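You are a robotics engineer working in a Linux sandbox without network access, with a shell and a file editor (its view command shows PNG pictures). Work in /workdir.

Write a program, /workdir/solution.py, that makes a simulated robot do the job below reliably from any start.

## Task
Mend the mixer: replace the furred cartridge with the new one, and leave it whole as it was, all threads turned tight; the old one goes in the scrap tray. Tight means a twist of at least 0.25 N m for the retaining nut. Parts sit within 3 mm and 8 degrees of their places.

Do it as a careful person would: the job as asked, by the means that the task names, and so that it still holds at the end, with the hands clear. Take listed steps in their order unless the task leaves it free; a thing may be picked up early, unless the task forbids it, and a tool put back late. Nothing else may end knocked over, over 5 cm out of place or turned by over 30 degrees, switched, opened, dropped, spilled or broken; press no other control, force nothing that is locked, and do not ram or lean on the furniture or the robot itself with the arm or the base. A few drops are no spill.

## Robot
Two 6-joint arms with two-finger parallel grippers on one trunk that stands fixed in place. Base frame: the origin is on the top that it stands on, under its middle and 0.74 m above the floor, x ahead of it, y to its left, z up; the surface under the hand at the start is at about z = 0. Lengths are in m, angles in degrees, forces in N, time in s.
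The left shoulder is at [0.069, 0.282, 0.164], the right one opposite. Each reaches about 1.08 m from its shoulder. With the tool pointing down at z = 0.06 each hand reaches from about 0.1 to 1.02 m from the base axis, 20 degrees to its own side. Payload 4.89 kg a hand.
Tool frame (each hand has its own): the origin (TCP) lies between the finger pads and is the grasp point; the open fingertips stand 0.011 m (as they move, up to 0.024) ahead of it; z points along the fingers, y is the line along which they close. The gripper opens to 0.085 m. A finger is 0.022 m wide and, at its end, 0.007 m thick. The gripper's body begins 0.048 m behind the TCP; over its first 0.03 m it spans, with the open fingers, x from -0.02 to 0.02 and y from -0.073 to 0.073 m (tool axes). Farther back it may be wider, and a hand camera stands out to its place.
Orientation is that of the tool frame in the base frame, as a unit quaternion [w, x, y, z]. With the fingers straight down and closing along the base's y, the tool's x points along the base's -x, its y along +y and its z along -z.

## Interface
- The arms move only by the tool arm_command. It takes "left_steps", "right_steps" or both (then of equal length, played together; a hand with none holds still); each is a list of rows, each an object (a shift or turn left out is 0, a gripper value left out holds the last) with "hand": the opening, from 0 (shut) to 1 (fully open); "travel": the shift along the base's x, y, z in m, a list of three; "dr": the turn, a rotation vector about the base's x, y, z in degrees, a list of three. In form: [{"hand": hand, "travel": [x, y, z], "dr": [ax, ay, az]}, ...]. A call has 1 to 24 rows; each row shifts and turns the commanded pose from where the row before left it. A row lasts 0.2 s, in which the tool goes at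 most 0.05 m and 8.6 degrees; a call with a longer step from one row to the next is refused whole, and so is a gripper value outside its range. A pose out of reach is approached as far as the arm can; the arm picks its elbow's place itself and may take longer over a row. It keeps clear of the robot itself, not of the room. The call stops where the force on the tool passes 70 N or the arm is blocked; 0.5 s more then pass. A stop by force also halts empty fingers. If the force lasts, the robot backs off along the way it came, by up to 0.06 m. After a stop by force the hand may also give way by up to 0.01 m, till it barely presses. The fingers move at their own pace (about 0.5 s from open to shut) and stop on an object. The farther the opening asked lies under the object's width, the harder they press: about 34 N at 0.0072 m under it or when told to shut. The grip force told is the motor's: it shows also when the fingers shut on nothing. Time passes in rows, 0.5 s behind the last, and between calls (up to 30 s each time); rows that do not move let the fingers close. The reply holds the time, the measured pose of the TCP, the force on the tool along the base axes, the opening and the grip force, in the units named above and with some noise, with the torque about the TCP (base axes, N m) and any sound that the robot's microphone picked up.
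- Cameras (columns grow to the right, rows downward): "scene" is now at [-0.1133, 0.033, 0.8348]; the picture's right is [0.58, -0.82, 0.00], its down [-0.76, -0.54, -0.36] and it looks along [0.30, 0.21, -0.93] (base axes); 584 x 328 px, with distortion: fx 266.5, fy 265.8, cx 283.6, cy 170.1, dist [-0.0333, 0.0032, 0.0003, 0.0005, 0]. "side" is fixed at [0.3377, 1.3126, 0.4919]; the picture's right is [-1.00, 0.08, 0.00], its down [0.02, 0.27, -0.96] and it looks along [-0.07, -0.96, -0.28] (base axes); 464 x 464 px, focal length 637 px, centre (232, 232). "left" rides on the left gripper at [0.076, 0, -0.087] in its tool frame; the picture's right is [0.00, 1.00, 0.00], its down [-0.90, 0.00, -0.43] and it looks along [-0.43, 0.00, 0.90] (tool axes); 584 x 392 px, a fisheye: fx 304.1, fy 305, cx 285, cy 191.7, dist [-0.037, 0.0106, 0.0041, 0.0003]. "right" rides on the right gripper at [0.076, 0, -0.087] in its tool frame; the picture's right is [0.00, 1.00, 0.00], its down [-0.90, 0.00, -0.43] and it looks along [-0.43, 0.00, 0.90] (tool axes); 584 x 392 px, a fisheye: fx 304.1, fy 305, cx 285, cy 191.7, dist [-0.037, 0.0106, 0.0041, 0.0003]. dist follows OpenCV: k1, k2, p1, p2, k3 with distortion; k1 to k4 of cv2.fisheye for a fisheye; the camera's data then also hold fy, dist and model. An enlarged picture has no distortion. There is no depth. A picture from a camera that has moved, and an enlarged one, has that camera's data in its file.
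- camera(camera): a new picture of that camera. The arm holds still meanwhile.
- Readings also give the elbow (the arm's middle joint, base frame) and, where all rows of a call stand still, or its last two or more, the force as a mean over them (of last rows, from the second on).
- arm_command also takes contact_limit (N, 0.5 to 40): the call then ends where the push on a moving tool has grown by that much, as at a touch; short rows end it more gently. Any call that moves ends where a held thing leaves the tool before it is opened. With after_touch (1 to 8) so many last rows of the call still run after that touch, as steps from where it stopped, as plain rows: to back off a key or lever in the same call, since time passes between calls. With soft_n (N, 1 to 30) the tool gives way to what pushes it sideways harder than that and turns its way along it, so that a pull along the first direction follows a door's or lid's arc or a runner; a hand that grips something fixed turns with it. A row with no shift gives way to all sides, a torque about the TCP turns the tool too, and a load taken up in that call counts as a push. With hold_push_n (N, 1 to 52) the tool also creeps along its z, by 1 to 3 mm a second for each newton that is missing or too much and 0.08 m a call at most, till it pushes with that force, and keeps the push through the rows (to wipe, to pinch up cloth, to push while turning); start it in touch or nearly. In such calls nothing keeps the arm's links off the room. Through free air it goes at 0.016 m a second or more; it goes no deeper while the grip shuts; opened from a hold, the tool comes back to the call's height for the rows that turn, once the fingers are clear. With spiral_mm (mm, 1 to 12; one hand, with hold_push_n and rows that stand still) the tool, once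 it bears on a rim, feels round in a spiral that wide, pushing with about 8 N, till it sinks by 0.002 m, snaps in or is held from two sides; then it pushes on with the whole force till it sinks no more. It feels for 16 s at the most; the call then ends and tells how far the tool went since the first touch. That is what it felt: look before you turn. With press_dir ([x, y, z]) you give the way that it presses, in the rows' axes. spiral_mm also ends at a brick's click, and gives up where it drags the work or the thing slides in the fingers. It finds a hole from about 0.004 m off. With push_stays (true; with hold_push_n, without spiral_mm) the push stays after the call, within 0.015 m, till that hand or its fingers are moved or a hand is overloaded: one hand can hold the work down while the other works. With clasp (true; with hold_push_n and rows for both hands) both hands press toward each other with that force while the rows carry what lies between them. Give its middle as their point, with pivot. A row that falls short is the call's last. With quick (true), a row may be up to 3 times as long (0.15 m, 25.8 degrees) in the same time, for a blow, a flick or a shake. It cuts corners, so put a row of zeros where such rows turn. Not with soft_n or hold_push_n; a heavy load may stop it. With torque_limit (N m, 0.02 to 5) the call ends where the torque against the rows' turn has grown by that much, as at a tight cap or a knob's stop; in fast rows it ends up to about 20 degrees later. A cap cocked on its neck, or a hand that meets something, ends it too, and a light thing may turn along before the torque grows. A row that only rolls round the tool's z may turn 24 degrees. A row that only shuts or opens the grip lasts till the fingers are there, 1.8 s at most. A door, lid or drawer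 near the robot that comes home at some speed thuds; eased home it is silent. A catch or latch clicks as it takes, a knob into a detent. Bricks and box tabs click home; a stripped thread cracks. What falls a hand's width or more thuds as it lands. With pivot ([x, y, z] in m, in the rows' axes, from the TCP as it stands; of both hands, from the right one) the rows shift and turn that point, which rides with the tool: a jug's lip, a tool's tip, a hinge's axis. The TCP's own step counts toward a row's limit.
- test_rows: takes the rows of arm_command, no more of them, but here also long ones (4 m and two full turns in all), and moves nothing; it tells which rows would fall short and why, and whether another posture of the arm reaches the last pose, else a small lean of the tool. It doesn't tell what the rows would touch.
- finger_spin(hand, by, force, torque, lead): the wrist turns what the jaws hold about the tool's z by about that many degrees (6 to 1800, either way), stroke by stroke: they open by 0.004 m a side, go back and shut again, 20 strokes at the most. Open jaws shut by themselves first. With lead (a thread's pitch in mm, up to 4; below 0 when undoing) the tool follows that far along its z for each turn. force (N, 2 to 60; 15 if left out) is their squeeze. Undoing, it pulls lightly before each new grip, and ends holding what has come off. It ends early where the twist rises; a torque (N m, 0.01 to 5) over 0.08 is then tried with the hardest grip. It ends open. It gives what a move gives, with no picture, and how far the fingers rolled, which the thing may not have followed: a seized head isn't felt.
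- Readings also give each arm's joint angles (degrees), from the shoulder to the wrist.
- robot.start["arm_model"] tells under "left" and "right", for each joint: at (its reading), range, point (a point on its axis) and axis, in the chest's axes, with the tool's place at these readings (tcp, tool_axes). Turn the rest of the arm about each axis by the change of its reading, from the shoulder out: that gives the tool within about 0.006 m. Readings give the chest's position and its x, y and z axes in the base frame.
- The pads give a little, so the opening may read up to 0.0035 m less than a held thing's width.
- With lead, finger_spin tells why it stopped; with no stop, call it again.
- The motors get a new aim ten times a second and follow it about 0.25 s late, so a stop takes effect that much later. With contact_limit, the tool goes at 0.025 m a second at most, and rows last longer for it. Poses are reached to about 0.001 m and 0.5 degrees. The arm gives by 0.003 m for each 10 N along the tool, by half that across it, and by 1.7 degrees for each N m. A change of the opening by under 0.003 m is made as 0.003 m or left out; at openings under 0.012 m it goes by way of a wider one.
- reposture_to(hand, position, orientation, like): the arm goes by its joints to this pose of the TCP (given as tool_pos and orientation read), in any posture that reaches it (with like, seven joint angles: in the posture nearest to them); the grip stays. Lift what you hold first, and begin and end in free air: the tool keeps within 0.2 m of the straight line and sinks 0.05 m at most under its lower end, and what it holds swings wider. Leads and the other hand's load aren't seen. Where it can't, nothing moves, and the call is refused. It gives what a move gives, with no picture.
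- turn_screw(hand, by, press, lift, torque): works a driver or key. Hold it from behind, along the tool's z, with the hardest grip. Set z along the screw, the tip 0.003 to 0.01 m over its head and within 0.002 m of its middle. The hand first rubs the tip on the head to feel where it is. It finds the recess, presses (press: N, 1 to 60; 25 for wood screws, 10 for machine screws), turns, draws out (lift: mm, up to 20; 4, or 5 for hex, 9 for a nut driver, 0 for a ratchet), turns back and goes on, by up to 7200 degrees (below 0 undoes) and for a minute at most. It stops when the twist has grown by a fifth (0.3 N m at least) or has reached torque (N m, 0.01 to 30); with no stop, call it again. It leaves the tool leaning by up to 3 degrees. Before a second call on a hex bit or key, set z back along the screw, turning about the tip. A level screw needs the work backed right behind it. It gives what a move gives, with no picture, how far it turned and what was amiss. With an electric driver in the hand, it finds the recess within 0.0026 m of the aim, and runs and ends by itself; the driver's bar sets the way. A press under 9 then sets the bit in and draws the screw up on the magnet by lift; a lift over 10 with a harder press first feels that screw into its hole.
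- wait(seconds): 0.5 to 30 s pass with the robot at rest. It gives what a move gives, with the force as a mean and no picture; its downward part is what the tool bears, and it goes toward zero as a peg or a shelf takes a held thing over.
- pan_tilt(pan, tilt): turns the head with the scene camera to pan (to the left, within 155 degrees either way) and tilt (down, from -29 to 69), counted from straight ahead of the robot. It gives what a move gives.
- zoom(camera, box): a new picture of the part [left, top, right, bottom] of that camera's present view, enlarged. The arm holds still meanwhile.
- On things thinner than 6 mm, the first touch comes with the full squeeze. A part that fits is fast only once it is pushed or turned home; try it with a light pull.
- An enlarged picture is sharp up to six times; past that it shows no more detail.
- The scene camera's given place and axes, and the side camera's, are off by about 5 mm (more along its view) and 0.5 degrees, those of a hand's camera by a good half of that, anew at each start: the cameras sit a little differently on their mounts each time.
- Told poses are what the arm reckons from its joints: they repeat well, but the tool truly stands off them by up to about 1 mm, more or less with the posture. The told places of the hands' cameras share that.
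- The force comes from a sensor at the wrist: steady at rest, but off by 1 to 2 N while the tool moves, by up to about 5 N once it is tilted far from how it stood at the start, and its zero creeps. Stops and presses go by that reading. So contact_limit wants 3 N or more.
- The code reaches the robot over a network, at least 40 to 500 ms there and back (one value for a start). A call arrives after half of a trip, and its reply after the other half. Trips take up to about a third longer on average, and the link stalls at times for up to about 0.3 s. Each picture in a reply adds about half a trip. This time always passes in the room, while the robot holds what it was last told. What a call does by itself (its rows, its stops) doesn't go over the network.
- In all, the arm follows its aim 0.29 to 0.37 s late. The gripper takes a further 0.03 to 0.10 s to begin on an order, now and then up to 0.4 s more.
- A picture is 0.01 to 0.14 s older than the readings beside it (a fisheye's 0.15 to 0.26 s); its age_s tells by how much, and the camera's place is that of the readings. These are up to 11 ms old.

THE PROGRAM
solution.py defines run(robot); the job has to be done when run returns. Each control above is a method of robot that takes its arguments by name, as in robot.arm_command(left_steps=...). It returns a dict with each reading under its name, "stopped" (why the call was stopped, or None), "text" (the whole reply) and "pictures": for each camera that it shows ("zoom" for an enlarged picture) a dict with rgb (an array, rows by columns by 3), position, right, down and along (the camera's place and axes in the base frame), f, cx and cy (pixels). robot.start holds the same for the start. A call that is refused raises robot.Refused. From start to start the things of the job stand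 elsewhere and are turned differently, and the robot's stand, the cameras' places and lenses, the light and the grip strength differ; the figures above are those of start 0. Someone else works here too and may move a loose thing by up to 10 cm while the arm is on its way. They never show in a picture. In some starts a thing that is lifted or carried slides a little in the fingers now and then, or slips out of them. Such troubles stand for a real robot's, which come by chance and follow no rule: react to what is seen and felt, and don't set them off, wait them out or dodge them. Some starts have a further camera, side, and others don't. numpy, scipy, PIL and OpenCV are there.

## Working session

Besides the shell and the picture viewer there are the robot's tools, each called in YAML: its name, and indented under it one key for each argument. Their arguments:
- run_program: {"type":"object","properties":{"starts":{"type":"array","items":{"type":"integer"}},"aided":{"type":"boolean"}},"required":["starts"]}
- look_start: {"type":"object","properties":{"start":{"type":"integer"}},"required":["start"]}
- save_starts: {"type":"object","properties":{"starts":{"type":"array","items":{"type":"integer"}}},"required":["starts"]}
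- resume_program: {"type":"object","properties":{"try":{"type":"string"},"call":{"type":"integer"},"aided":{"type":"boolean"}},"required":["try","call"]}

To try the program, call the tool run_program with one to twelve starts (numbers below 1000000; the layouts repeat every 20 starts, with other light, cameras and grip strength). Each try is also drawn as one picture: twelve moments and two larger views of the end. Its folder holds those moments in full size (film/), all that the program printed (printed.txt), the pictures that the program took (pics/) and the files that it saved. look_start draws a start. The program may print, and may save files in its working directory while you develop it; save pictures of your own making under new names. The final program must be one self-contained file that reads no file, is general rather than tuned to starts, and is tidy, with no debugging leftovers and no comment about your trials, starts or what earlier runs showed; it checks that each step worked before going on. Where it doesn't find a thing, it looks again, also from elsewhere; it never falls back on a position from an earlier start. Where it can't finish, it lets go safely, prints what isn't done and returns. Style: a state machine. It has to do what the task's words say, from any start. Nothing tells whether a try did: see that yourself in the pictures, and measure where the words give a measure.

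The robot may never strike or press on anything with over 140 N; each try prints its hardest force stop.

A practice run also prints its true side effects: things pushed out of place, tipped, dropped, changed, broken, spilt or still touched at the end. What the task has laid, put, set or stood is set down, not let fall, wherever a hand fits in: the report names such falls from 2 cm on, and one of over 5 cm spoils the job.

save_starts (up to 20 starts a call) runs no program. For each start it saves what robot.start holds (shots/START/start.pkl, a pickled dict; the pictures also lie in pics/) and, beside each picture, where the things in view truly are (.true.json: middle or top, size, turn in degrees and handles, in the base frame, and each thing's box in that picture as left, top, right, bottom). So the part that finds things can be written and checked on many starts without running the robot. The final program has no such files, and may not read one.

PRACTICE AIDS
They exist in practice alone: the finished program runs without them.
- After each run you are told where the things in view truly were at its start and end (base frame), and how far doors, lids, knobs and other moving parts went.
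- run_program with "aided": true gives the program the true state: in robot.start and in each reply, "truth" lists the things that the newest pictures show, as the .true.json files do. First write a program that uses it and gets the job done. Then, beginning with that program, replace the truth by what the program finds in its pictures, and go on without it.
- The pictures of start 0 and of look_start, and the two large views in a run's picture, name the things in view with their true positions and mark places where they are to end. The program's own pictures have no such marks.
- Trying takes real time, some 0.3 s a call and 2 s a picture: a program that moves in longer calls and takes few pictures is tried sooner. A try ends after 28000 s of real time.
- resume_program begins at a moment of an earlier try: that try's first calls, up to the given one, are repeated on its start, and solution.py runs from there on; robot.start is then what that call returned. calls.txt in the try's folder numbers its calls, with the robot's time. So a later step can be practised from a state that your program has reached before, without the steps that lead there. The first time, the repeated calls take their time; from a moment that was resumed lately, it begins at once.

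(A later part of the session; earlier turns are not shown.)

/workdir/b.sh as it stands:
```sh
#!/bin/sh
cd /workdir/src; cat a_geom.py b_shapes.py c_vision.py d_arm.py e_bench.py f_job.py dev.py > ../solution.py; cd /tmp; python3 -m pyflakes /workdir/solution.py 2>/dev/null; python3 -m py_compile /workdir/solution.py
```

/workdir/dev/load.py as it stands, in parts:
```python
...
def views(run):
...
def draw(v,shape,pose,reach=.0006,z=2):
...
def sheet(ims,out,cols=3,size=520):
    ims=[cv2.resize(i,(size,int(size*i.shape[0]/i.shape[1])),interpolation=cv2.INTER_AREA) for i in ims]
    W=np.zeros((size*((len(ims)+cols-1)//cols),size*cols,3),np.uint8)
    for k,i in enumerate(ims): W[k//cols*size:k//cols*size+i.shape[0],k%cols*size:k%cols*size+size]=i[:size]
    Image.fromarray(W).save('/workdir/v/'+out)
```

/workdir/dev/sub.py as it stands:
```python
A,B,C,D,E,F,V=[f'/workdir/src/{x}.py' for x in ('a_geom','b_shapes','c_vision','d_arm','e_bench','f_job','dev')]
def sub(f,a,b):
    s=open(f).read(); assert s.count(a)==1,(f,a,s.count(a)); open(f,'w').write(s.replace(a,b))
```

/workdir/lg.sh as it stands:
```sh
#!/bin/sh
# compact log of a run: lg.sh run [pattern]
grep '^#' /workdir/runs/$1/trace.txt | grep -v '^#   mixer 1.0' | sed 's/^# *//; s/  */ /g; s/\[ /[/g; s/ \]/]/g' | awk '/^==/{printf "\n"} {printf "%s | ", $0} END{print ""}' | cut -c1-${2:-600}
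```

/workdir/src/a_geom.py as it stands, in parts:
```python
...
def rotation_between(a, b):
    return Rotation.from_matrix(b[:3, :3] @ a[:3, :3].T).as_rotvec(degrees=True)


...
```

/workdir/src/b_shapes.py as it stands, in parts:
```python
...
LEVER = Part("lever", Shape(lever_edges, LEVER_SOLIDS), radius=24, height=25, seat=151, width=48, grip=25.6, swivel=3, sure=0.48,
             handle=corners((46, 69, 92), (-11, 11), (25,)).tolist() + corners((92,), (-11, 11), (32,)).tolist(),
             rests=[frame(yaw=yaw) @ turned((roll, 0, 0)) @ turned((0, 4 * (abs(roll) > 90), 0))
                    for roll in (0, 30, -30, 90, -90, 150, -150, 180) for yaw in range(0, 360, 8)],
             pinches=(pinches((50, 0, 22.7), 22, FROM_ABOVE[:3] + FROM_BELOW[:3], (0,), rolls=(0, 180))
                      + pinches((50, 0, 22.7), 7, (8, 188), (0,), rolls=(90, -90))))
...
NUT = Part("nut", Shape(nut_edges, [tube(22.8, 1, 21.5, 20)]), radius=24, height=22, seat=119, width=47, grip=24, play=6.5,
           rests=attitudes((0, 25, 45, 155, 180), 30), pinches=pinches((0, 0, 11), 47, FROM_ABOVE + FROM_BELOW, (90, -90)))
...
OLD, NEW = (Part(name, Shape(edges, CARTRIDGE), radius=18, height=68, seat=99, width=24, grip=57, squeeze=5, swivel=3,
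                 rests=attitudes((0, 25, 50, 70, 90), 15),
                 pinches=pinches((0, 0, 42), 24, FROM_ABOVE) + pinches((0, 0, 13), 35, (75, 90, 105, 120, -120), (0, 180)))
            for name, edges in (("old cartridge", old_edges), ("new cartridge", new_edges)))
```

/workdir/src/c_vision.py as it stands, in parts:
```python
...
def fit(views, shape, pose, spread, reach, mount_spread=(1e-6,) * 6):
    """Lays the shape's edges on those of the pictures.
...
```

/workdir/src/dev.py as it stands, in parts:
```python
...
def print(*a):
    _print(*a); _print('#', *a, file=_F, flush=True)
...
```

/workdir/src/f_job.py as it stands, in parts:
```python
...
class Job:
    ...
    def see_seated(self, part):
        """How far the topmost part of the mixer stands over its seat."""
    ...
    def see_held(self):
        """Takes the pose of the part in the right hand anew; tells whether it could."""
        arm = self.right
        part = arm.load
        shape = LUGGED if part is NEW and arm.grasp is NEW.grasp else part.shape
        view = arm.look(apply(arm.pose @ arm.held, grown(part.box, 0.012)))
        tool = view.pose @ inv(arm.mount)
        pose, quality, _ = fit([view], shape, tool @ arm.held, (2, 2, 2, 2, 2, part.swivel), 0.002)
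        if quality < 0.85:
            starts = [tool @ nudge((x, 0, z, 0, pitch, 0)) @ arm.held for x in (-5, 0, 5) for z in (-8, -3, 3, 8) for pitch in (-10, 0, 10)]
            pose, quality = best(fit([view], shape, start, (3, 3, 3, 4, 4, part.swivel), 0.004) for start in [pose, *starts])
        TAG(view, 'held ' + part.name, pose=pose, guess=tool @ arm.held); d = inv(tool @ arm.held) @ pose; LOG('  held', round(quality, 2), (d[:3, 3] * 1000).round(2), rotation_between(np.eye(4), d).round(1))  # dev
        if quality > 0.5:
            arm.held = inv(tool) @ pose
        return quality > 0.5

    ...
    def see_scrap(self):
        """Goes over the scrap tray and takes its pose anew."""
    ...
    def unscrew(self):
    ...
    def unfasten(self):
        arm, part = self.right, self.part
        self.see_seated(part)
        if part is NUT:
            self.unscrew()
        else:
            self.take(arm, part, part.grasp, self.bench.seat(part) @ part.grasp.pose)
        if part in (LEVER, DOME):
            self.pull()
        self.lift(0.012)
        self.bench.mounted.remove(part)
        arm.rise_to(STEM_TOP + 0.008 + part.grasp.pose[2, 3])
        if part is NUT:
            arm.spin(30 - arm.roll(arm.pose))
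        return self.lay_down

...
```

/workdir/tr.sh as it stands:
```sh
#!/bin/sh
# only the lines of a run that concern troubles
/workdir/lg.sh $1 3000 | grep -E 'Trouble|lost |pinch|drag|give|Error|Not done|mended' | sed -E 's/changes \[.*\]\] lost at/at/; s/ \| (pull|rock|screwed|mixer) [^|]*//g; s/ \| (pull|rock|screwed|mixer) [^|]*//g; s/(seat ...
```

```bash
cd /workdir; for r in 033_start18 033_start2 033_start3; do echo; echo $r; ./tr.sh $r 520; done
```

```text
033_start18
== lever off 31.6 | seated 0.92 | pull -12.3 0.1 []| pull -1.1 5.6 ['heard: pop'] | inject [0.4928, 0.0526, 0.0702] | Trouble: the lever has slipped from the fingers | 
== lever off 61.6 | at [0.494 0.0516] | lost [0.524 0.076] 0.002 0.77 [570. 56. 13.] lean 176 yaw 3 | pinch [0.05 0. 0.0047] [-0. 0. 1.] tool [0.0698 0. -0.9976] -177 | 
== lever off 110.1 | give [0.342 0.9397 0.] 0 0 | held 0.82 | laid [0.57 -0.076 0.] [0.5 0.4 1.8] -180 | 
== nut off 211.6 | seated 0.94 | inject [0.3295, 0.1081, 0.2018] | Trouble: the nut has slipped from the fingers | 
== nut off 274.0 | at [0.3291 0.1084] | lost [0.34 0.128] 0.002 0.28 [327. 127. 41.] lean 65 yaw 178 | lost [0.364 0.16] 0.002 0.18 [334. 168. 28.] lean 58 yaw 89 | lost [0.26 0.126] 0.119 0.88 [269. 124. 151.] lean 44 yaw -26 | pinch [0.0075 0. 0.024] [-0.5 0. -0.866] tool [-0.2306 0.1033 -0.9676] 168 | 
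== old cartridge off 391.8 | seated 0.91 | inject [0.3462, -0.1079, 0.1997] | Trouble: the old cartridge has slipped from the fingers | 
== old cartridge off 409.9 | at [0.3461 -0.1079] | lost [0.356 -0.124] 0.002 0.73 [329. -124. 25.] lean 84 yaw 31 | pinch [0.018 0. 0.013] [-1. 0. -0.] tool [0.1764 -0.4775 -0.8608] 33 | 
== new cartridge on 472.0 | loose 0.85 | lug 0.94 [274.6 374. 4.] 171.7 | inject [0.2697, 0.2907, 0.1575] | Trouble: the new cartridge has slipped from the fingers | 
== new cartridge on 492.9 | at [0.2697 0.2908] | lost [0.276 0.372] 0.002 0.27 [277. 409. 24.] lean 90 yaw 92 | lost [0.276 0.188] 0.002 0.19 [317. 183. 43.] lean 65 yaw 164 | lost [0.288 0.412] 0.002 0.69 [271. 427. 24.] lean 86 yaw -90 | pinch [0.015 0. 0.013] [-1. 0. -0.] tool [-0.0536 0.0687 -0.9962] -87 | 
== new cartridge on 580.8 | give [0. -0. -1.] 22 0 | held 0.85 | laid [0.408 -0.044 -0.] [0.7 -0.6 -1.3] 180 | 
== ring on 680.6 | loose 1.0 | inject [0.3335, 0.0946, 0.1927] | Trouble: the ring has slipped from the fingers | 
== ring on 698.0 | at [0.3339 0.0946] | lost [0.36 0.108] 0.002 0.93 [352. 106. 4.] lean 1 yaw 0 | 
== dome on 840.7 | loose 0.96 | inject [0.3988, 0.0633, 0.1196] | Trouble: the dome has slipped from the fingers | 
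== dome on 858.6 | at [0.3988 0.0633] | lost [0.416 0.036] 0.002 0.88 [425. 52. 17.] lean 0 yaw 0 | 
== old cartridge end 1002.2 | scrap 0.86 [0.296 -0.108] [0.296 -0.108] | finish 0.88 [262.5 -101. 19.4] | The mixer is mended. | end 1009.1 | 

033_start2
== lever off 25.1| seated 0.93 | pull -7.6 0.0 []| pull -12.4 0.1 []| pull -16.3 0.1 []| pull -2.0 9.5 ['heard: pop'] | inject [0.4041, 0.0913, 0.1568] | Trouble: the lever has slipped from the fingers | 
== lever off 53.9 | at [0.4039 0.0913] | lost [0.404 0.076] 0.002 0.59 [396. 33. 11.] lean 176 yaw -67 | pinch [0.05 0. 0.0017] [-0. 0. 1.] tool [0.0422 -0.0476 -0.998] 113 | 
== lever off 93.4 | give [0.342 0.9397 0.] 0 0 | held 0.8 | laid [0.49 0.068 0.] [0.3 0.1 -0.5] -180 | 
== old cartridge off 255.6 | seated 0.93 | inject [0.3622, -0.1156, 0.2003] | Trouble: the old cartridge has slipped from the fingers | 
== old cartridge off 269.7 | at [0.362 -0.1155] | lost [0.38 -0.04] 0.002 0.77 [409. -31. 18.] lean 90 yaw -178 | pinch [0.024 0. 0.013] [-1. 0. -0.] tool [0.0158 -0.4997 -0.866] -178 | 
== new cartridge on 312.7 | loose 0.84 | lug 0.9 [259.4 360.2 4.] -145.9 | inject [0.2542, 0.2069, 0.1967] | Trouble: the new cartridge has slipped from the fingers | 
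== new cartridge on 330.0 | at [0.2543 0.2071] | lost [0.28 0.232] 0.002 0.86 [291. 227. 18.] lean 90 yaw 125 | pinch [0.015 0. 0.013] [-1. 0. -0.] tool [0.0021 -0.0026 -1.] 125 | 
== new cartridge on 363.1 | give [0. -0. -1.] 22 0 | held 0.94 | laid [0.44 -0.012 -0.] [0.2 -0.3 -0.1] 180 | 
== ring on 446.8 | loose 0.97 | inject [0.2922, 0.0818, 0.2035] | Trouble: the ring has slipped from the fingers | 
== ring on 459.1 | at [0.2923 0.0819] | lost [0.332 0.04] 0.002 0.97 [332. 38. 4.] lean 0 yaw 0 | 
== nut on 506.2 | loose 0.93 | inject [0.2519, 0.1306, 0.2348] | Trouble: the nut has slipped from the fingers | 
== nut on 520.7 | at [0.2519 0.1306] | lost [0.252 0.131] 0.119 0.86 [251. 133. 139.] lean 13 yaw 178 | pinch [-0.0039 0. 0.0255] [0.2588 0. -0.9659] tool [-0.1277 -0.1759 -0.9761] 177 | 
== dome on 634.6 | loose 0.92 | inject [0.3305, 0.2137, 0.1489] | Trouble: the dome has slipped from the fingers | 
== dome on 646.5 | at [0.3306 0.2136] | lost [0.344 0.232] 0.002 0.9 [362. 248. 17.] lean 0 yaw 0 | 
== old cartridge end 745.5 | scrap 0.86 [0.32 -0.116] [0.32 -0.116] | finish 0.82 [286. -115.9 20.5] | The mixer is mended. | end 749.9 | 

033_start3
== lever off 25.6 | seated 0.92 | pull -10.4 0.0 []| inject [0.3016, 0.0539, 0.1852] | Trouble: the lever has slipped from the fingers | 
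== lever off 45.9 | at [0.3016 0.0539] | lost [0.288 0.04] 0.002 0.82 [262. 56. 29.] lean 0 yaw 116 | 
== dome off 57.0| seated 0.92 | pull -13.0 0.0 ['heard: thud']| inject [0.229, 0.062, 0.2075] | Trouble: the dome has slipped from the fingers | 
== dome off 99.8 | at [0.229 0.062] | lost [0.201 0.055] 0.115 0.79 [201. 55. 133.] lean 0 yaw 0 | 
== nut off 140.8| seated 0.94 | inject [0.253, 0.0322, 0.2031] | Trouble: the nut has slipped from the fingers | 
== nut off 194.2 | at [0.253 0.0322] | lost [0.26 0.] 0.002 0.3 [281. 21. 33.] lean 44 yaw -32 | lost [0.201 0.055] 0.119 0.89 [199. 54. 139.] lean 12 yaw -179 | pinch [-0.0039 0. 0.0255] [0.2588 0. -0.9659] tool [-0.0574 0.0617 -0.9964] -179 | 
== old cartridge off 271.3| seated 0.92 | inject [0.3613, -0.2034, 0.1998] | Trouble: the old cartridge has slipped from the fingers | 
== old cartridge off 286.0 | at [0.3613 -0.2034] | lost [0.332 -0.2] 0.002 0.77 [324. -210. 22.] lean 90 yaw 63 | pinch [0.015 0. 0.013] [-1. 0. -0.] tool [0.0022 0.004 -1.] 63 | 
== new cartridge on 328.9 | loose 0.85 | lug 0.97 [314.7 300.2 4.] 175.6 | inject [0.233, 0.1239, 0.2023] | Trouble: the new cartridge has slipped from the fingers | 
== new cartridge on 344.7 | at [0.2331 0.1239] | lost [0.232 0.124] 0.002 0.3 [262. 92. 37.] lean 90 yaw -147 | lost [0.264 0.188] 0.002 0.85 [273. 197. 35.] lean 1 yaw 0 | 
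== ring on 430.1 | loose 0.99 | inject [0.2201, -0.0387, 0.1567] | Trouble: the ring has slipped from the fingers | 
== ring on 443.9 | at [0.221 -0.0386] | lost [0.232 -0.072] 0.002 1.01 [233. -74. 4.] lean 0 yaw 0 | 
== lever on 600.8 | Trouble: the hand finds no way to take the lever | 
== lever on 600.8 | at [0.201 0.0539] | lost [0.201 0.055] 0.151 0.34 [174. 87. 173.] lean 139 yaw 125 | lost [0.232 0.124] 0.002 0.28 [263. 84. 26.] lean 177 yaw -59 | lost [0.264 0.008] 0.002 0.39 [242. 21. 20.] lean 177 yaw -175 | lost [0.288 0.04] 0.002 0.84 [262. 55. 29.] lean 0 yaw 115 | drag [0.2761 0.0244 0.0384] [0.0383 -0.0321 0.] [0. 0. -1.] -45 | Trouble: the lever lay too close to something to be taken | 
== lever on 738.8 | at [0.3144 -0.0078] | lost [0.32 0.004] 0.002 0.53 [284. 31. 30.] lean 17 yaw 112 | pinch [0.05 0. 0.0407] [0. 0. -1.] tool [-0.1721 0.2419 -0.9549] 112 | 
== old cartridge end 821.9 | scrap 0.86 [0.32 -0.2] [0.32 -0.2] | finish 0.91 [286.3 -202. 19.2] | The mixer is mended. | end 826.5 | 
```

```bash
cd /workdir; for r in runs/028* runs/029* runs/030* runs/031* runs/033*; do echo -n "$(basename $r): "; grep '^#' $r/trace.txt | awk '/^# ==/{st=$3" "$4" "$5} /mixer [01]\./{y=$NF; if (y>0.6||y<-0.6) printf "%s %s | ", st, y} END{print ""}'; done; grep -n -A12 '== nut off' runs/029_start17/trace.txt | head -5 | cut -c1-200; awk '/== nut off/{f=1} f&&/r=\[ *0\. +0\. +(2[0-9]|1[0-9][0-9]|2[0-9][0-9])/{print; n++} n>2{exit}' runs/029_start17/trace.txt | cut -c1-220
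```

```text
028_start1: 
029_start13: nut on 283.1 -0.69 | 
029_start14: 
029_start15: 
029_start17: 
029_start18: 
029_start8: 
030_start18: 
030_start4: 
030_start9: 
031_start18: 
031_start2: 
031_start3: 
031_start6: 
033_start18: 
033_start2: nut on 561.3 -0.68 | 
033_start3: 
125:# == nut off 101.9 call 58
126-  59 arm_com r n=8 d=[-46.8 149.2 162.6] r=[-0.3 -0.6  1.8] [85.0]  -> t=104.6 p=[0.2341, 0.0575, 0.2349] j6=52.9 F=[0.2, 0.1, 0.4] M=[-0.01, 0.02, -0.01] w=0.0847 g=0.1
127-  60 zoom camera=right box=[201.91  18.79 371.98 198.93]
128-#   mixer 1.0 [ 0.34  0.18 -0.12] -0.02
129-  61 zoom camera=right box=[227.59 116.67 343.32 224.02]
  66 arm_com r n=4 d=[0.  0.  0.1] r=[ 0.  0. 24.]   -> t=115.8 p=[0.2343, 0.0574, 0.1439] j6=125.8 F=[-1.2, -0.6, 5.3] M=[-0.23, 0.12, -0.03] w=0.0473 g=59.7
  67 arm_com r n=12 d=[0.  0.  1.1] r=[  0.    0.  263.9]   -> t=119.3 p=[0.2341, 0.0574, 0.1449] j6=-138.1 F=[0.4, 2.2, -1.3] M=[0.0, -0.21, -0.03] w=0.0473 g=59.7
  72 arm_com r n=14 d=[0.  0.  1.2] r=[  0.   0. 288.]   -> t=131.2 p=[0.2343, 0.0573, 0.1457] j6=-138.0 F=[-1.6, -0.8, 3.1] M=[-0.23, 0.05, -0.03] w=0.0467 g=54.1
```

```bash
cd /workdir; sed -n 60,72p runs/032_start37/calls.txt | cut -c1-200; cd dev; python3 - <<'E'
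from sub import *
sub(F,'''        arm, part = self.right, self.part
        self.see_seated(part)
        if part is NUT:
            self.unscrew()
''','''        arm, part = self.right, self.part
        if part is OLD:
            self.see_scrap()
        self.see_seated(part)
        if part is NUT:
            self.unscrew()
''')
sub(F,'''        part = arm.load
        if part is OLD:
            self.see_scrap()
        spot''','''        part = arm.load
        spot''')
E
cd ..; ./b.sh
```

```text
60 91.3 s arm_command
61 92.3 s arm_command
62 94.9 s arm_command
63 95.1 s zoom
64 95.5 s zoom
65 97.6 s arm_command
66 98.8 s arm_command
67 101.6 s arm_command
68 102.7 s arm_command
69 104.3 s arm_command
70 107.7 s arm_command
71 108.8 s arm_command
72 112.2 s arm_command
```

run_program:
  starts: [37,40,41,42]

```text
start 37: the program ran to its end; ended at 417 s after 277 calls; force stops 0; side effects: none; picture: runs/034_start37/film.png
truly, at the start (base frame, m): guest room mixer middle [0.21, 0.057, 0.064], turned -88.0 degrees; new cartridge middle [0.299, 0.36, 0.038], turned -106.0 degrees; dome cover middle [0.234, 0.057, 0.131], turned -88.0 degrees; tap lever middle [0.2, 0.056, 0.167], turned -88.0 degrees; scrap top [0.362, -0.216, 0.004], turned -67.0 degrees; plant bay light switch middle [0.46, -0.505, 0.344], turned to 18.0 degrees (shut 0.0, open 18.0); scrap tray middle [0.362, -0.216, 0.015], turned -67.0 degrees; mixer leaflet middle [0.542, 0.403, 0.133], turned -84.0 degrees
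truly, at the end (base frame, m): guest room mixer middle [0.21, 0.055, 0.064], turned -89.0 degrees; new cartridge middle [0.233, 0.055, 0.133], turned -90.0 degrees; dome cover middle [0.234, 0.055, 0.131], turned -89.0 degrees; tap lever middle [0.2, 0.055, 0.167], turned -89.0 degrees; furred cartridge middle [0.362, -0.216, 0.038], turned -88.0 degrees; scrap top [0.362, -0.216, 0.004], turned -67.0 degrees; scrap tray middle [0.362, -0.216, 0.015], turned -67.0 degrees; plant bay light switch middle [0.46, -0.505, 0.344], turned to 18.0 degrees (shut 0.0, open 18.0); tape carton middle [0.26, -0.41, 0.021], turned -79.0 degrees
truly, parts that move: plant bay light switch turns from 0 (shut) to 18 (open) degrees: 18 at the start, 18 to 18 on the way, 18 at the end; teal welcome box front wall turns from 90 (shut) to 0 (open) degrees: -0 at the start, -0 to -0 on the way, -0 at the end; teal welcome box wall top turns from 90 (shut) to 0 (open) degrees: 0 at the start, 0 to 0 on the way, 0 at the end; teal welcome box inner wall turns from 90 (shut) to 0 (open) degrees: 0 at the start, 0 to 0 on the way, 0 at the end
The mixer is mended.

start 40: the program ran to its end; ended at 569 s after 328 calls; force stops 0; side effects: none; picture: runs/034_start40/film.png
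truly, at the start (base frame, m): guest room mixer middle [0.234, 0.125, 0.064], turned -148.0 degrees; new cartridge middle [0.27, 0.379, 0.038], turned -87.0 degrees; dome cover middle [0.246, 0.104, 0.131], turned -148.0 degrees; tap lever middle [0.229, 0.133, 0.167], turned -148.0 degrees; scrap top [0.308, -0.1, 0.004], turned -106.0 degrees; mixer leaflet middle [0.474, 0.396, 0.133], turned -90.0 degrees; plant bay light switch middle [0.46, -0.455, 0.344], turned to 18.0 degrees (shut 0.0, open 18.0); scrap tray middle [0.308, -0.1, 0.015], turned -106.0 degrees
truly, at the end (base frame, m): guest room mixer middle [0.234, 0.123, 0.064], turned -149.0 degrees; new cartridge middle [0.246, 0.103, 0.133], turned -149.0 degrees; dome cover middle [0.246, 0.102, 0.131], turned -149.0 degrees; tap lever middle [0.229, 0.132, 0.167], turned -150.0 degrees; furred cartridge middle [0.307, -0.1, 0.038], turned -90.0 degrees; scrap top [0.308, -0.1, 0.004], turned -106.0 degrees; scrap tray middle [0.308, -0.1, 0.015], turned -106.0 degrees; plant bay light switch middle [0.46, -0.455, 0.344], turned to 18.0 degrees (shut 0.0, open 18.0); tape carton middle [0.26, -0.36, 0.021], turned -79.0 degrees
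truly, parts that move: plant bay light switch turns from 0 (shut) to 18 (open) degrees: 18 at the start, 18 to 18 on the way, 18 at the end; teal welcome box inner wall turns from 90 (shut) to 0 (open) degrees: 0 at the start, 0 to 0 on the way, 0 at the end
Trouble: the lever has slipped from the fingers
Trouble: the lever does not go on
The mixer is mended.

start 41: the program ran to its end; ended at 467 s after 300 calls; force stops 0; side effects: none; picture: runs/034_start41/film.png
truly, at the start (base frame, m): guest room mixer middle [0.233, 0.008, 0.064], turned -94.0 degrees; new cartridge middle [0.205, 0.232, 0.038], turned -98.0 degrees; dome cover middle [0.257, 0.007, 0.131], turned -94.0 degrees; tap lever middle [0.223, 0.009, 0.167], turned -94.0 degrees; scrap top [0.25, -0.311, 0.004], turned -85.0 degrees; plant bay light switch middle [0.41, -0.555, 0.344], turned to 18.0 degrees (shut 0.0, open 18.0); mixer leaflet middle [0.497, 0.277, 0.133], turned -90.0 degrees
truly, at the end (base frame, m): guest room mixer middle [0.232, 0.009, 0.064], turned -97.0 degrees; new cartridge middle [0.254, 0.007, 0.133], turned -97.0 degrees; dome cover middle [0.256, 0.006, 0.131], turned -97.0 degrees; tap lever middle [0.222, 0.011, 0.167], turned -98.0 degrees; furred cartridge middle [0.248, -0.311, 0.038], turned -135.0 degrees; scrap top [0.25, -0.311, 0.004], turned -85.0 degrees; plant bay light switch middle [0.41, -0.555, 0.344], turned to 18.0 degrees (shut 0.0, open 18.0); scrap tray middle [0.25, -0.311, 0.015], turned -85.0 degrees; tape carton middle [0.21, -0.46, 0.021], turned -79.0 degrees; shampoo miniature middle [-0.05, -0.36, 0.009], turned -91.0 degrees
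truly, parts that move: plant bay light switch turns from 0 (shut) to 18 (open) degrees: 18 at the start, 18 to 18 on the way, 18 at the end
Trouble: the old cartridge does not reach the table
Trouble: the old cartridge does not reach the table
Trouble: the old cartridge does not reach the table
The mixer is mended.

start 42: the program ran to its end; ended at 381 s after 277 calls; force stops 0; side effects: none; picture: runs/034_start42/film.png
truly, at the start (base frame, m): guest room mixer middle [0.23, 0.138, 0.064], turned -102.0 degrees; new cartridge middle [0.26, 0.36, 0.038], turned -55.0 degrees; dome cover middle [0.253, 0.133, 0.131], turned -102.0 degrees; tap lever middle [0.22, 0.141, 0.167], turned -102.0 degrees; scrap top [0.321, -0.116, 0.004], turned -107.0 degrees; mixer leaflet middle [0.585, 0.418, 0.133], turned -92.0 degrees; scrap tray middle [0.321, -0.116, 0.015], turned -107.0 degrees; spares tray middle [0.26, 0.361, 0.006], turned -55.0 degrees; plant bay light switch middle [0.46, -0.455, 0.344], turned to 18.0 degrees (shut 0.0, open 18.0)
truly, at the end (base frame, m): guest room mixer middle [0.23, 0.137, 0.064], turned -103.0 degrees; new cartridge middle [0.253, 0.132, 0.133], turned -103.0 degrees; dome cover middle [0.253, 0.132, 0.131], turned -103.0 degrees; tap lever middle [0.22, 0.139, 0.167], turned -103.0 degrees; furred cartridge middle [0.318, -0.116, 0.038], turned -90.0 degrees; scrap top [0.321, -0.116, 0.004], turned -107.0 degrees; scrap tray middle [0.321, -0.116, 0.015], turned -107.0 degrees; plant bay light switch middle [0.46, -0.455, 0.344], turned to 18.0 degrees (shut 0.0, open 18.0); tape carton middle [0.26, -0.36, 0.021], turned -79.0 degrees
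truly, parts that move: plant bay light switch turns from 0 (shut) to 18 (open) degrees: 18 at the start, 18 to 18 on the way, 18 at the end; teal welcome box back wall turns from 90 (shut) to 0 (open) degrees: -0 at the start, -0 to -0 on the way, -0 at the end; teal welcome box lid turns from 90 (shut) to 0 (open) degrees: -0 at the start, -0 to -0 on the way, -0 at the end; teal welcome box lid flap turns from 90 (shut) to 0 (open) degrees: -0 at the start, -0 to -0 on the way, -0 at the end; teal welcome box left back ear turns from 90 (shut) to 0 (open) degrees: 0 at the start, 0 to 0 on the way, 0 at the end; teal welcome box left lid wing turns from 90 (shut) to 0 (open) degrees: 0 at the start, 0 to 0 on the way, 0 at the end; teal welcome box left side turns from 90 (shut) to 0 (open) degrees: 0 at the start, 0 to 0 on the way, 0 at the end
The mixer is mended.
```

```bash
cd /workdir; ./lg.sh 034_start40 420 | tail -9; echo; ./lg.sh 034_start41 300 | sed -n 5,12p; awk '/== old cartridge off/{f=1} f&&/^ *[0-9]+ arm|STOP|>>|^#/{print; n++} n>34{exit}' runs/034_start41/trace.txt | cut -c1-210 | tail -26
```

```text
== ring on 258.6 call 149 | loose 1.0 [440.1 -11.9 -0.] -180.0 | held 0.94 [-0.16 0.04 -0.18] [-0.1 0.1 0.] | seat [0.1 0.1 -0.2] 1.1 | seated 0.93 [0.3 -0.04 0.] [-0. -0.2 -0.] | 
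== nut on 286.9 call 167 | loose 0.96 [360.2 20.9 0.] -180.0 | held 0.93 [-0.09 0.2 0.02] [0.5 -0.2 0.] | seat [0.5 -0.2 4.4] -1.6 | seated 0.9 [0.16 -0.06 4.66] [0.3 -0.3 -0.] | screwed 802 False 0.0 0.3 | screwed 514 False 0.0 1.1 | screwed 226 False 0.01 0.4 | screwed 8 True -0.31 2.3 | tight 0.53 | seated 0.92 [0.16 -0.19 0.93] [0.4 0.1 0.] | 
== dome on 376.4 call 216 | loose 0.87 [504.1 -76.3 -0.] -180.0 | held 0.95 [-0.4 -0.03 -0.92] [-0.1 0.2 -0.] | seat [0.6 0.3 1.5] 1.6 | seated 0.89 [0.07 -0.17 1.3] [0.3 -0.2 0.] | touch 1.7 1.3 | pressed ['heard: snap'] 24.9 0.1 | seated 0.87 [0.08 -0.09 0.8] [0.1 -0.4 0.] | 
== lever on 421.6 call 245 | loose 0.72 [505.6 67.8 -0.] -179.4 | Trouble: the lever has slipped from the fingers | 
== lever on 437.9 call 255 | changes [[0.484, 0.072], [0.268, 0.372], [0.524, 0.068], [0.444, 0.076], [0.288, -0.12], [0.288, 0.204], [0.292, 0.404], [0.316, -0.076], [0.308, 0.168], [0.364, -0.104]] lost at [0.4601 0.074] | lost [0.444 0.076] 0.002 0.7 [480. 77. 16.] lean 0 yaw 165 | 
== lever on 450.0 call 265 | loose 0.77 [513.2 68. -0.] 165.5 | mixer 0.7 [-0.18 0.3 0.12] 0.02 | held 0.88 [-0.02 -0.06 -0.38] [-0.2 2.3 -0.8] | seat [0.2 1.1 13.1] 0.5 | seat [0.3 1.2 13.1] 0.4 | seat [0.3 1.2 13.1] 0.8 | seat [0.4 1. 13.2] 0.7 | Trouble: the lever does not go on | 
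== lever on 504.8 call 286 | held 0.92 [-0.94 0.03 -0.44] [0.2 2.6 -5.5] | laid [0.506 0.068 0.] [-0.6 0.2 0.] -174 | 
== lever on 516.2 call 293 | loose 0.76 [505.5 68.2 -0.] -179.8 | mixer 0.73 [0.09 -0.24 -0.1] -0.01 | held 0.89 [0.51 -0.05 0.16] [-0.1 0.4 -0.3] | seat [0.2 0.7 1.6] 0.5 | seated 0.9 [0.08 -0.37 0.87] [0.2 -0. -0.4] | touch 2.0 0.8 | pressed ['heard: snap'] 44.4 0.1 | seated 0.89 [-0.08 -0.21 0.15] [0.1 -0.1 -0.4] | 
== old cartridge end 561.8 call 324 | scrap 0.9 [0.308 -0.1] [0.308 -0.1] | finish 0.86 [307.4 -99.4 4.3] | The mixer is mended. | end 568.7 | 

== lever off 28.2 call 17 | survey [0.75 0.83 0.96 0.88] [0.2558 0.0072] 177 | 
== lever off 30.2 call 21 | mixer 0.98 [0.2 -0.05 -0.02] -0.54 | seated 0.96 [-0.11 -0.06 0.28] [-0.3 0.3 0.6] | pull -8.2 0.0 [] | pull -11.9 0.0 [] | pull -15.1 0.0 [] | pull -18.5 0.0 [] | pull -4.2 9.0 ['heard: pop'] | pull -4.0 9.2 ['heard: pop'] | pull -4.5 10.7 ['heard: pop'] | pull -3.7 11.3
== lever off 69.4 call 44 | 
== dome off 69.4 call 44 | seated 0.93 [-0.31 -0. -0.23] [-0.1 0. 0.] | pull -9.0 0.0 ['heard: pop'] | pull -12.2 0.0 ['heard: pop'] | pull 0.0 5.4 ['heard: pop'] | held 0.9 [-0.97 -0.09 1.07] [-0.1 0.3 -0.] | laid [0.296 -0.14 0.] [-0.1 0.5 0.2] 180 | 
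== dome off 97.1 call 62 | 
== nut off 97.1 call 62 | seated 0.9 [-0.02 0.03 0.14] [-0.1 0. 0.] | held 0.92 [-0.97 0.1 -0.16] [0.5 0.5 -0.] | laid [0.296 0.132 0.] [0.5 -0.3 0.3] 180 | 
== nut off 164.5 call 97 | 
== ring off 164.5 call 97 | seated 0.87 [0.19 -0.12 0.57] [-0.1 0.1 0.] | held 0.97 [-0.34 -0.07 -0.48] [0.1 0.3 0.] | laid [0.392 -0.172 0.] [0.3 0.1 0.3] 180 | 
 121 arm_com r n=7 d=[ 0.  0. 12.] r=[-0.  0. -0.]  contact_limit=8 -> t=200.4 p=[0.2556, 0.007, 0.1679] j6=52.9 F=[-0.2, 0.5, -1.2] M=[-0.09, -0.02, -0.01] w=0.024 g=21.0
 122 arm_com r n=2 d=[ 0.   0.  65.1] r=[-0.  0. -0.]   -> t=201.7 p=[0.2558, 0.0071, 0.2336] j6=52.9 F=[0.3, 0.6, -0.9] M=[-0.08, 0.05, 0.0] w=0.024 g=21.1
        >> right hand would fall short: row 5 (row 5: the arm would meet the robot's body; short by 0.045 m and 0.0 degrees; no clear posture reaches the last pose from here; it does with the tool turned by [-1
#   unreachable [ 0.248 -0.312  0.066] 180
        >> every row is in reach
 125 arm_com r n=10 d=[  -7.8 -319.1 -137.6] r=[ -0.3   0.2 -40.8]   -> t=205.0 p=[0.2476, -0.3123, 0.0957] j6=36.1 F=[-0.2, 0.0, -1.0] M=[-0.01, -0.03, 0.01] w=0.024 g=21.4
#   held 0.89 [-0.5   0.2   0.21] [0.4 0.3 0.2]
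 127 arm_com r n=6 d=[  0.1   0.3 -26.9] r=[ 0.5  0.  -0.7]  contact_limit=4 -> t=207.4 p=[0.2478, -0.3117, 0.0687] j6=36.6 F=[0.4, 0.0, 0.5] M=[0.0, 0.05, 0.01] w=0.024 g=21.0
 128 arm_com r n=20 d=[ -0.1  -0.3 -19.9] r=[-0.1 -0.1  0.3]  contact_limit=4 -> t=212.2 p=[0.2484, -0.3118, 0.0611] j6=36.6 F=[0.7, -0.5, 1.6] M=[0.05, 0.04, 0.0] w=0.024 g=20.7
# Trouble: the old cartridge does not reach the table
# == old cartridge off 212.2 call 128
        >> right hand would fall short: row 1, 2, 3 (row 1: the arm would meet the robot's body; short by 0.025 m and 17.0 degrees; no clear posture reaches the last pose from here; it does with the tool turned
#   unreachable [ 0.2478 -0.3122  0.0658] 180
        >> right hand would fall short: row 1, 2, 3, 4 (row 1: the arm would meet the robot's body; short by 0.018 m and 24.0 degrees; another posture of the arm reaches the last pose)
#   unreachable [ 0.248  -0.3123  0.0658] -135
        >> every row is in reach
 132 arm_com r n=5 d=[-0.7 -0.2 34.7] r=[-0.  -0.   0.3]   -> t=214.6 p=[0.247, -0.3119, 0.0957] j6=36.1 F=[-0.6, 0.6, -0.1] M=[-0.09, -0.07, 0.02] w=0.024 g=20.1
#   held 0.91 [-0.02 -0.02 -0.02] [-0.  0. -0.]
 134 arm_com r n=6 d=[  0.7  -0.1 -26.9] r=[ 0.   0.4 -0.1]  contact_limit=4 -> t=217.0 p=[0.248, -0.3118, 0.0688] j6=36.2 F=[0.2, 1.0, 0.7] M=[-0.14, 0.03, 0.03] w=0.024 g=21.5
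 135 arm_com r n=20 d=[ -0.3  -0.2 -20. ] r=[ 0.1 -0.4 -0.1]  contact_limit=4 -> t=221.8 p=[0.2482, -0.3116, 0.0611] j6=36.3 F=[-0.2, 0.3, 1.6] M=[-0.05, -0.05, 0.01] w=0.024 g=21.9
# Trouble: the old cartridge does not reach the table
# == old cartridge off 221.8 call 135
        >> right hand would fall short: row 1, 2, 3 (row 1: the arm would meet the robot's body; short by 0.025 m and 15.0 degrees; no clear posture reaches the last pose from here; it does with the tool turned
#   unreachable [ 0.2478 -0.3122  0.0658] 180
        >> right hand would fall short: row 1, 2, 3, 4 (row 1: the arm would meet the robot's body; short by 0.018 m and 24.0 degrees; another posture of the arm reaches the last pose)
#   unreachable [ 0.248  -0.3123  0.0658] -135
```

```bash
cd /workdir; awk '/== old cartridge off 221.8/{f=1} f&&/^ *[0-9]+ arm|STOP|^#/{print; n++} n>26{exit}' runs/034_start41/trace.txt | cut -c1-190; echo; awk '/== lever on 421.6/{f=1} f&&/^ *[0-9]+ arm|STOP|^#/{print; n++} n>36{exit}' runs/034_start40/trace.txt | cut -c1-190
```

```text
# == old cartridge off 221.8 call 135
#   unreachable [ 0.2478 -0.3122  0.0658] 180
#   unreachable [ 0.248  -0.3123  0.0658] -135
 139 arm_com r n=8 d=[-0.5 -0.4 34.7] r=[ 0.  -0.2 -0.1]   -> t=224.9 p=[0.2468, -0.3127, 0.0954] j6=35.8 F=[0.1, -0.7, -0.1] M=[0.09, 0.02, 0.01] w=0.024 g=21.5
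#   held 0.89 [-0.01  0.    0.02] [-0.  0. -0.]
 141 arm_com r n=6 d=[  0.9   0.7 -26.6] r=[ 0.1  0.  -0.1]  contact_limit=4 -> t=227.2 p=[0.2488, -0.312, 0.0689] j6=36.5 F=[-0.1, 0.0, 0.6] M=[-0.01, -0.01, 0.02] w=0.024 g=21.2
 142 arm_com r n=21 d=[ -1.1   0.  -20.1] r=[0.1 0.3 0.2]  contact_limit=4 -> t=232.3 p=[0.2483, -0.3121, 0.0608] j6=36.4 F=[-0.6, 0.3, -0.3] M=[-0.05, -0.08, 0.02] w=0.024 g=20.8
# Trouble: the old cartridge does not reach the table
# == old cartridge off 232.3 call 142
#   unreachable [ 0.2478 -0.3122  0.0658] 180
#   unreachable [ 0.248  -0.3123  0.0658] -135
 146 arm_com r n=8 d=[-0.6  0.1 35. ] r=[0.1 0.3 0.2]   -> t=235.4 p=[0.2473, -0.3119, 0.0963] j6=36.0 F=[0.1, 0.2, 0.3] M=[-0.04, 0.03, 0.02] w=0.024 g=20.7
#   held 0.89 [-0.01 -0.03  0.01] [-0.   0.   0.1]
 148 arm_com r n=6 d=[  0.4  -0.1 -27.5] r=[ 0.1  0.  -0.3]  contact_limit=4 -> t=237.8 p=[0.2478, -0.3121, 0.0689] j6=36.5 F=[-0.2, 0.2, -0.3] M=[-0.03, -0.02, 0.01] w=0.024 g=20.6
 149 arm_com r n=21 d=[ -0.1   0.1 -20.1] r=[0.  0.1 0.1]  contact_limit=4 -> t=241.0 p=[0.2485, -0.3121, 0.0608] j6=36.5 F=[0.3, 0.2, 1.2] M=[-0.06, 0.01, 0.02] w=0.024 g=21.6
        STOP stopped in row 12 (right hand): the force on the tool changed by as much as was asked; the commanded pose now lies on the row's line, as far along as the tool got
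#   laid [ 0.248 -0.312  0.004] [ 0.8 -0.1  0. ] 135
 150 arm_com r n=1 d=[0 0 0] r=[0 0 0] [40.0]  -> t=242.6 p=[0.2485, -0.3121, 0.0608] j6=36.5 F=[-0.2, 0.1, 1.3] M=[-0.03, -0.03, 0.01] w=0.0396 g=0.0
 151 arm_com r n=1 d=[-0.1 -0.4 45. ] r=[0. 0. 0.]   -> t=243.6 p=[0.248, -0.3119, 0.1053] j6=36.5 F=[0.1, 0.2, 0.5] M=[-0.04, 0.02, -0.01] w=0.0396 g=0.2
# == old cartridge off 243.6 call 151
# == new cartridge on 243.6 call 151
 153 arm_com r n=18 d=[-52.  531.9  20.7] r=[-0.4 -0.1 45.4] [85.0]  -> t=248.3 p=[0.1958, 0.2197, 0.1269] j6=66.4 F=[-0.4, -0.5, 0.2] M=[0.08, -0.08, 0.0] w=0.0852 g=0.0
#   loose 0.8 [205.1 232.1   4. ] 173.2
 156 arm_com r n=3 d=[ 9.3 12.4 -0.9] r=[ 0.   0.1 -0. ] [85.0]  -> t=250.7 p=[0.2053, 0.2323, 0.1261] j6=66.1 F=[-0.3, -0.3, 0.3] M=[0.02, -0.05, 0.0] w=0.0852 g=0.2
#   lug 0.97 [205.3 232.2   4. ] 172.1
 159 arm_com r n=1 d=[ -0.   -0.1 -20.1] r=[ 0.   0.1 -7.6] [40.0]  -> t=252.9 p=[0.2054, 0.2324, 0.1059] j6=73.6 F=[-0.6, -0.1, 0.7] M=[-0.01, -0.08, 0.02] w=0.0403 g=0.0
 160 arm_com r n=9 d=[ -0.1  -0.2 -44.9] r=[-0.  -0.3 -0.1]  contact_limit=8 -> t=255.5 p=[0.2054, 0.2325, 0.0605] j6=73.8 F=[-0.4, 0.2, 1.1] M=[-0.04, -0.05, 0.0] w=0.0403 g=0.0

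# == lever on 421.6 call 245
 247 arm_com r n=10 d=[ 261.   -34.9 -144.5] r=[ 0.3 -0.1 59.3] [85.0]  -> t=425.9 p=[0.5055, 0.0675, 0.0893] j6=36.2 F=[-0.4, -0.6, 0.0] M=[0.07, -0.04, 0.01] w=0.0848 g=0.1
#   loose 0.72 [505.6  67.8  -0. ] -179.4
 250 arm_com r n=2 d=[  0.1   0.3 -18.7] r=[-0.   0.1  1. ] [64.0]  -> t=428.5 p=[0.5055, 0.0677, 0.0712] j6=35.1 F=[-0.1, -0.4, 0.4] M=[0.06, 0.0, 0.01] w=0.064 g=0.2
 251 arm_com r n=10 d=[  0.1   0.1 -45.6] r=[-0.   0.1 -0.2]  contact_limit=8 -> t=431.4 p=[0.5054, 0.0679, 0.0246] j6=35.1 F=[0.1, -0.4, -0.1] M=[0.07, 0.02, 0.01] w=0.064 g=0.1
 252 arm_com r n=1 d=[0 0 0] r=[0 0 0] [38.0]  -> t=432.7 p=[0.5056, 0.068, 0.025] j6=35.0 F=[0.3, -0.6, 1.6] M=[0.1, 0.06, 0.0] w=0.048 g=52.8
 253 arm_com r n=7 d=[ 0.  0. 12.] r=[-0.  0.  0.]  contact_limit=8 -> t=435.0 p=[0.5053, 0.0674, 0.0374] j6=35.0 F=[0.1, -0.7, -1.4] M=[0.11, -0.01, -0.02] w=0.048 g=52.4
 254 arm_com r n=12 d=[-260.2   35.1  197.6] r=[ -0.2  -0.5 -60.3]   -> t=436.5 p=[0.4603, 0.074, 0.1159] j6=48.4 F=[0.1, -0.5, -0.4] M=[0.1, 0.04, -0.01] w=0.038 g=0.1
        STOP stopped in row 4 (right hand): the held thing left the tool; the commanded pose is now the measured one
 255 arm_com r n=1 d=[0 0 0] r=[0 0 0] [54.0]  -> t=437.9 p=[0.4601, 0.074, 0.1156] j6=48.5 F=[0.2, -0.7, 0.2] M=[0.11, 0.03, -0.01] w=0.054 g=0.1
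# Trouble: the lever has slipped from the fingers
# == lever on 437.9 call 255
 256 arm_com r n=7 d=[-10.1 -74.  304.4] r=[-0.3  0.   9.8]   -> t=440.2 p=[0.4503, -0.001, 0.4201] j6=33.4 F=[0.1, -0.7, -0.5] M=[0.11, 0.02, -0.01] w=0.054 g=0.1
#   changes [[0.484, 0.072], [0.268, 0.372], [0.524, 0.068], [0.444, 0.076], [0.288, -0.12], [0.288, 0.204], [0.292, 0.404], [0.316, -0.076], [0.308, 0.168], [0.364, -0.104]] lost at [0.4601
 261 arm_com r n=9 d=[  -6.3   77.  -303.1] r=[ 0.2  0.1 -0.1] [85.0]  -> t=445.6 p=[0.4443, 0.0769, 0.1172] j6=39.8 F=[-0.1, -0.6, 0.1] M=[0.09, -0.01, 0.01] w=0.0848 g=0.0
 264 arm_com r n=13 d=[-0.3 -0.9 -0.2] r=[-0.  -0.2 89.9] [85.0]  -> t=450.0 p=[0.4442, 0.0757, 0.1171] j6=-49.8 F=[0.1, -0.6, 0.0] M=[0.08, 0.03, 0.01] w=0.0848 g=0.0
#   lost [0.444 0.076] 0.002 0.7 [480.  77.  16.] lean 0 yaw 165
# == lever on 450.0 call 265
 267 arm_com r n=15 d=[ 69.   -7.6 -26.5] r=[  -0.1   -0.2 -104.6] [85.0]  -> t=473.5 p=[0.513, 0.068, 0.0909] j6=50.4 F=[-0.5, -0.4, 0.5] M=[0.06, -0.07, 0.01] w=0.0848 g=0.0
#   loose 0.77 [513.2  68.   -0. ] 165.5
 270 arm_com r n=2 d=[  0.2   0.  -20.3] r=[ 0.1 -0.1  0.5] [64.0]  -> t=476.1 p=[0.5132, 0.0679, 0.0704] j6=49.9 F=[-0.2, -0.3, 0.4] M=[0.03, -0.02, 0.0] w=0.064 g=0.0
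 271 arm_com r n=9 d=[  0.    0.1 -44.8] r=[ 0.1 -0.1 -0.1]  contact_limit=8 -> t=478.8 p=[0.5134, 0.0677, 0.0262] j6=49.9 F=[-0.3, -0.1, -0.3] M=[0.02, -0.03, 0.03] w=0.064 g=0.1
 272 arm_com r n=1 d=[0 0 0] r=[0 0 0] [38.0]  -> t=480.1 p=[0.5133, 0.0676, 0.0264] j6=49.9 F=[-1.1, -0.4, 0.8] M=[0.08, -0.07, 0.04] w=0.048 g=52.8
 273 arm_com r n=7 d=[ 0.  0. 12.] r=[ 0.  0. -0.]  contact_limit=8 -> t=482.4 p=[0.5129, 0.0677, 0.0374] j6=50.0 F=[-0.1, -0.6, -1.7] M=[0.09, -0.03, -0.01] w=0.048 g=52.4
 274 arm_com r n=11 d=[-267.8   34.8  197.6] r=[  0.2   0.4 -45.1]   -> t=485.6 p=[0.2449, 0.1022, 0.2359] j6=116.0 F=[-0.2, -0.6, -1.4] M=[0.1, -0.02, -0.01] w=0.048 g=52.3
#   mixer 0.7 [-0.18  0.3   0.12] 0.02
#   held 0.88 [-0.02 -0.06 -0.38] [-0.2  2.3 -0.8]
 277 arm_com r n=2 d=[  0.5  -0.9 -37.9] r=[1.6 1.1 1.1]   -> t=488.0 p=[0.2459, 0.101, 0.1975] j6=114.1 F=[0.0, -0.7, -1.3] M=[0.11, -0.01, 0.0] w=0.0476 g=51.5
 278 arm_com r n=10 d=[ -0.5   0.3 -24.5] r=[ 0.1  0.2 -0. ]  contact_limit=6 -> t=489.9 p=[0.2456, 0.1024, 0.1901] j6=114.0 F=[-0.4, -0.2, 0.5] M=[0.06, -0.08, 0.01] w=0.0476 g=51.2
        STOP stopped in row 6 (right hand): the force on the tool changed by as much as was asked; the commanded pose now lies on the row's line, as far along as the tool got
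#   seat [ 0.2  1.1 13.1] 0.5
 279 arm_com r n=4 d=[0. 0. 2.] r=[0. 0. 0.]   -> t=491.6 p=[0.2458, 0.1014, 0.1919] j6=113.9 F=[0.2, -0.2, -1.4] M=[0.01, 0.03, -0.01] w=0.0476 g=50.9
 280 arm_com r n=8 d=[ -0.4  -0.1 -18.9] r=[-0.1  0.2 -0. ]  contact_limit=8 -> t=493.3 p=[0.2457, 0.1025, 0.1901] j6=113.9 F=[-0.2, -0.4, 0.4] M=[0.08, -0.01, 0.02] w=0.0476 g=51.4
        STOP stopped in row 4 (right hand): the force on the tool changed by as much as was asked; the commanded pose now lies on the row's line, as far along as the tool got
#   seat [ 0.3  1.2 13.1] 0.4
 281 arm_com r n=4 d=[0. 0. 2.] r=[0. 0. 0.]   -> t=495.0 p=[0.2454, 0.1013, 0.1918] j6=113.9 F=[-0.5, -0.6, -1.1] M=[0.09, -0.07, 0.01] w=0.0476 g=51.0
 282 arm_com r n=8 d=[  0.    0.  -18.8] r=[ 0.1  0.2 -0.2]  contact_limit=10 -> t=496.7 p=[0.2457, 0.1025, 0.1901] j6=113.8 F=[-0.2, 0.2, 0.8] M=[0.0, -0.03, 0.02] w=0.0476 g=51.0
```

```bash
cd /workdir/dev; python3 - <<'E'
from load import *
V=[v for v in views('034_start40') if v.tag=='held lever']
ims=[]
for v in V[-3:]:
    p=v.meta['pose']; h=inv(v.tool)@p
    print(v.meta['n'], (h[:3,3]*1000).round(1), rotation_between(inv(LEVER.grasp.pose),h).round(1), fit([v],LEVER.shape,p,(1,1,1,1,1,1),.001)[1])
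    ims.append(draw(v,LEVER.shape,p))
sheet(ims,'a.png')
E
```

```text
276 [-0.1  0.1 26. ] [-0.2 -2.4  0.8] 0.904
289 [-1.   0.  26.4] [-0.2 -5.   6.4] 0.9426229508196722
304 [ 0.4  0.  25.4] [-0.  -0.6  0.3] 0.888
```

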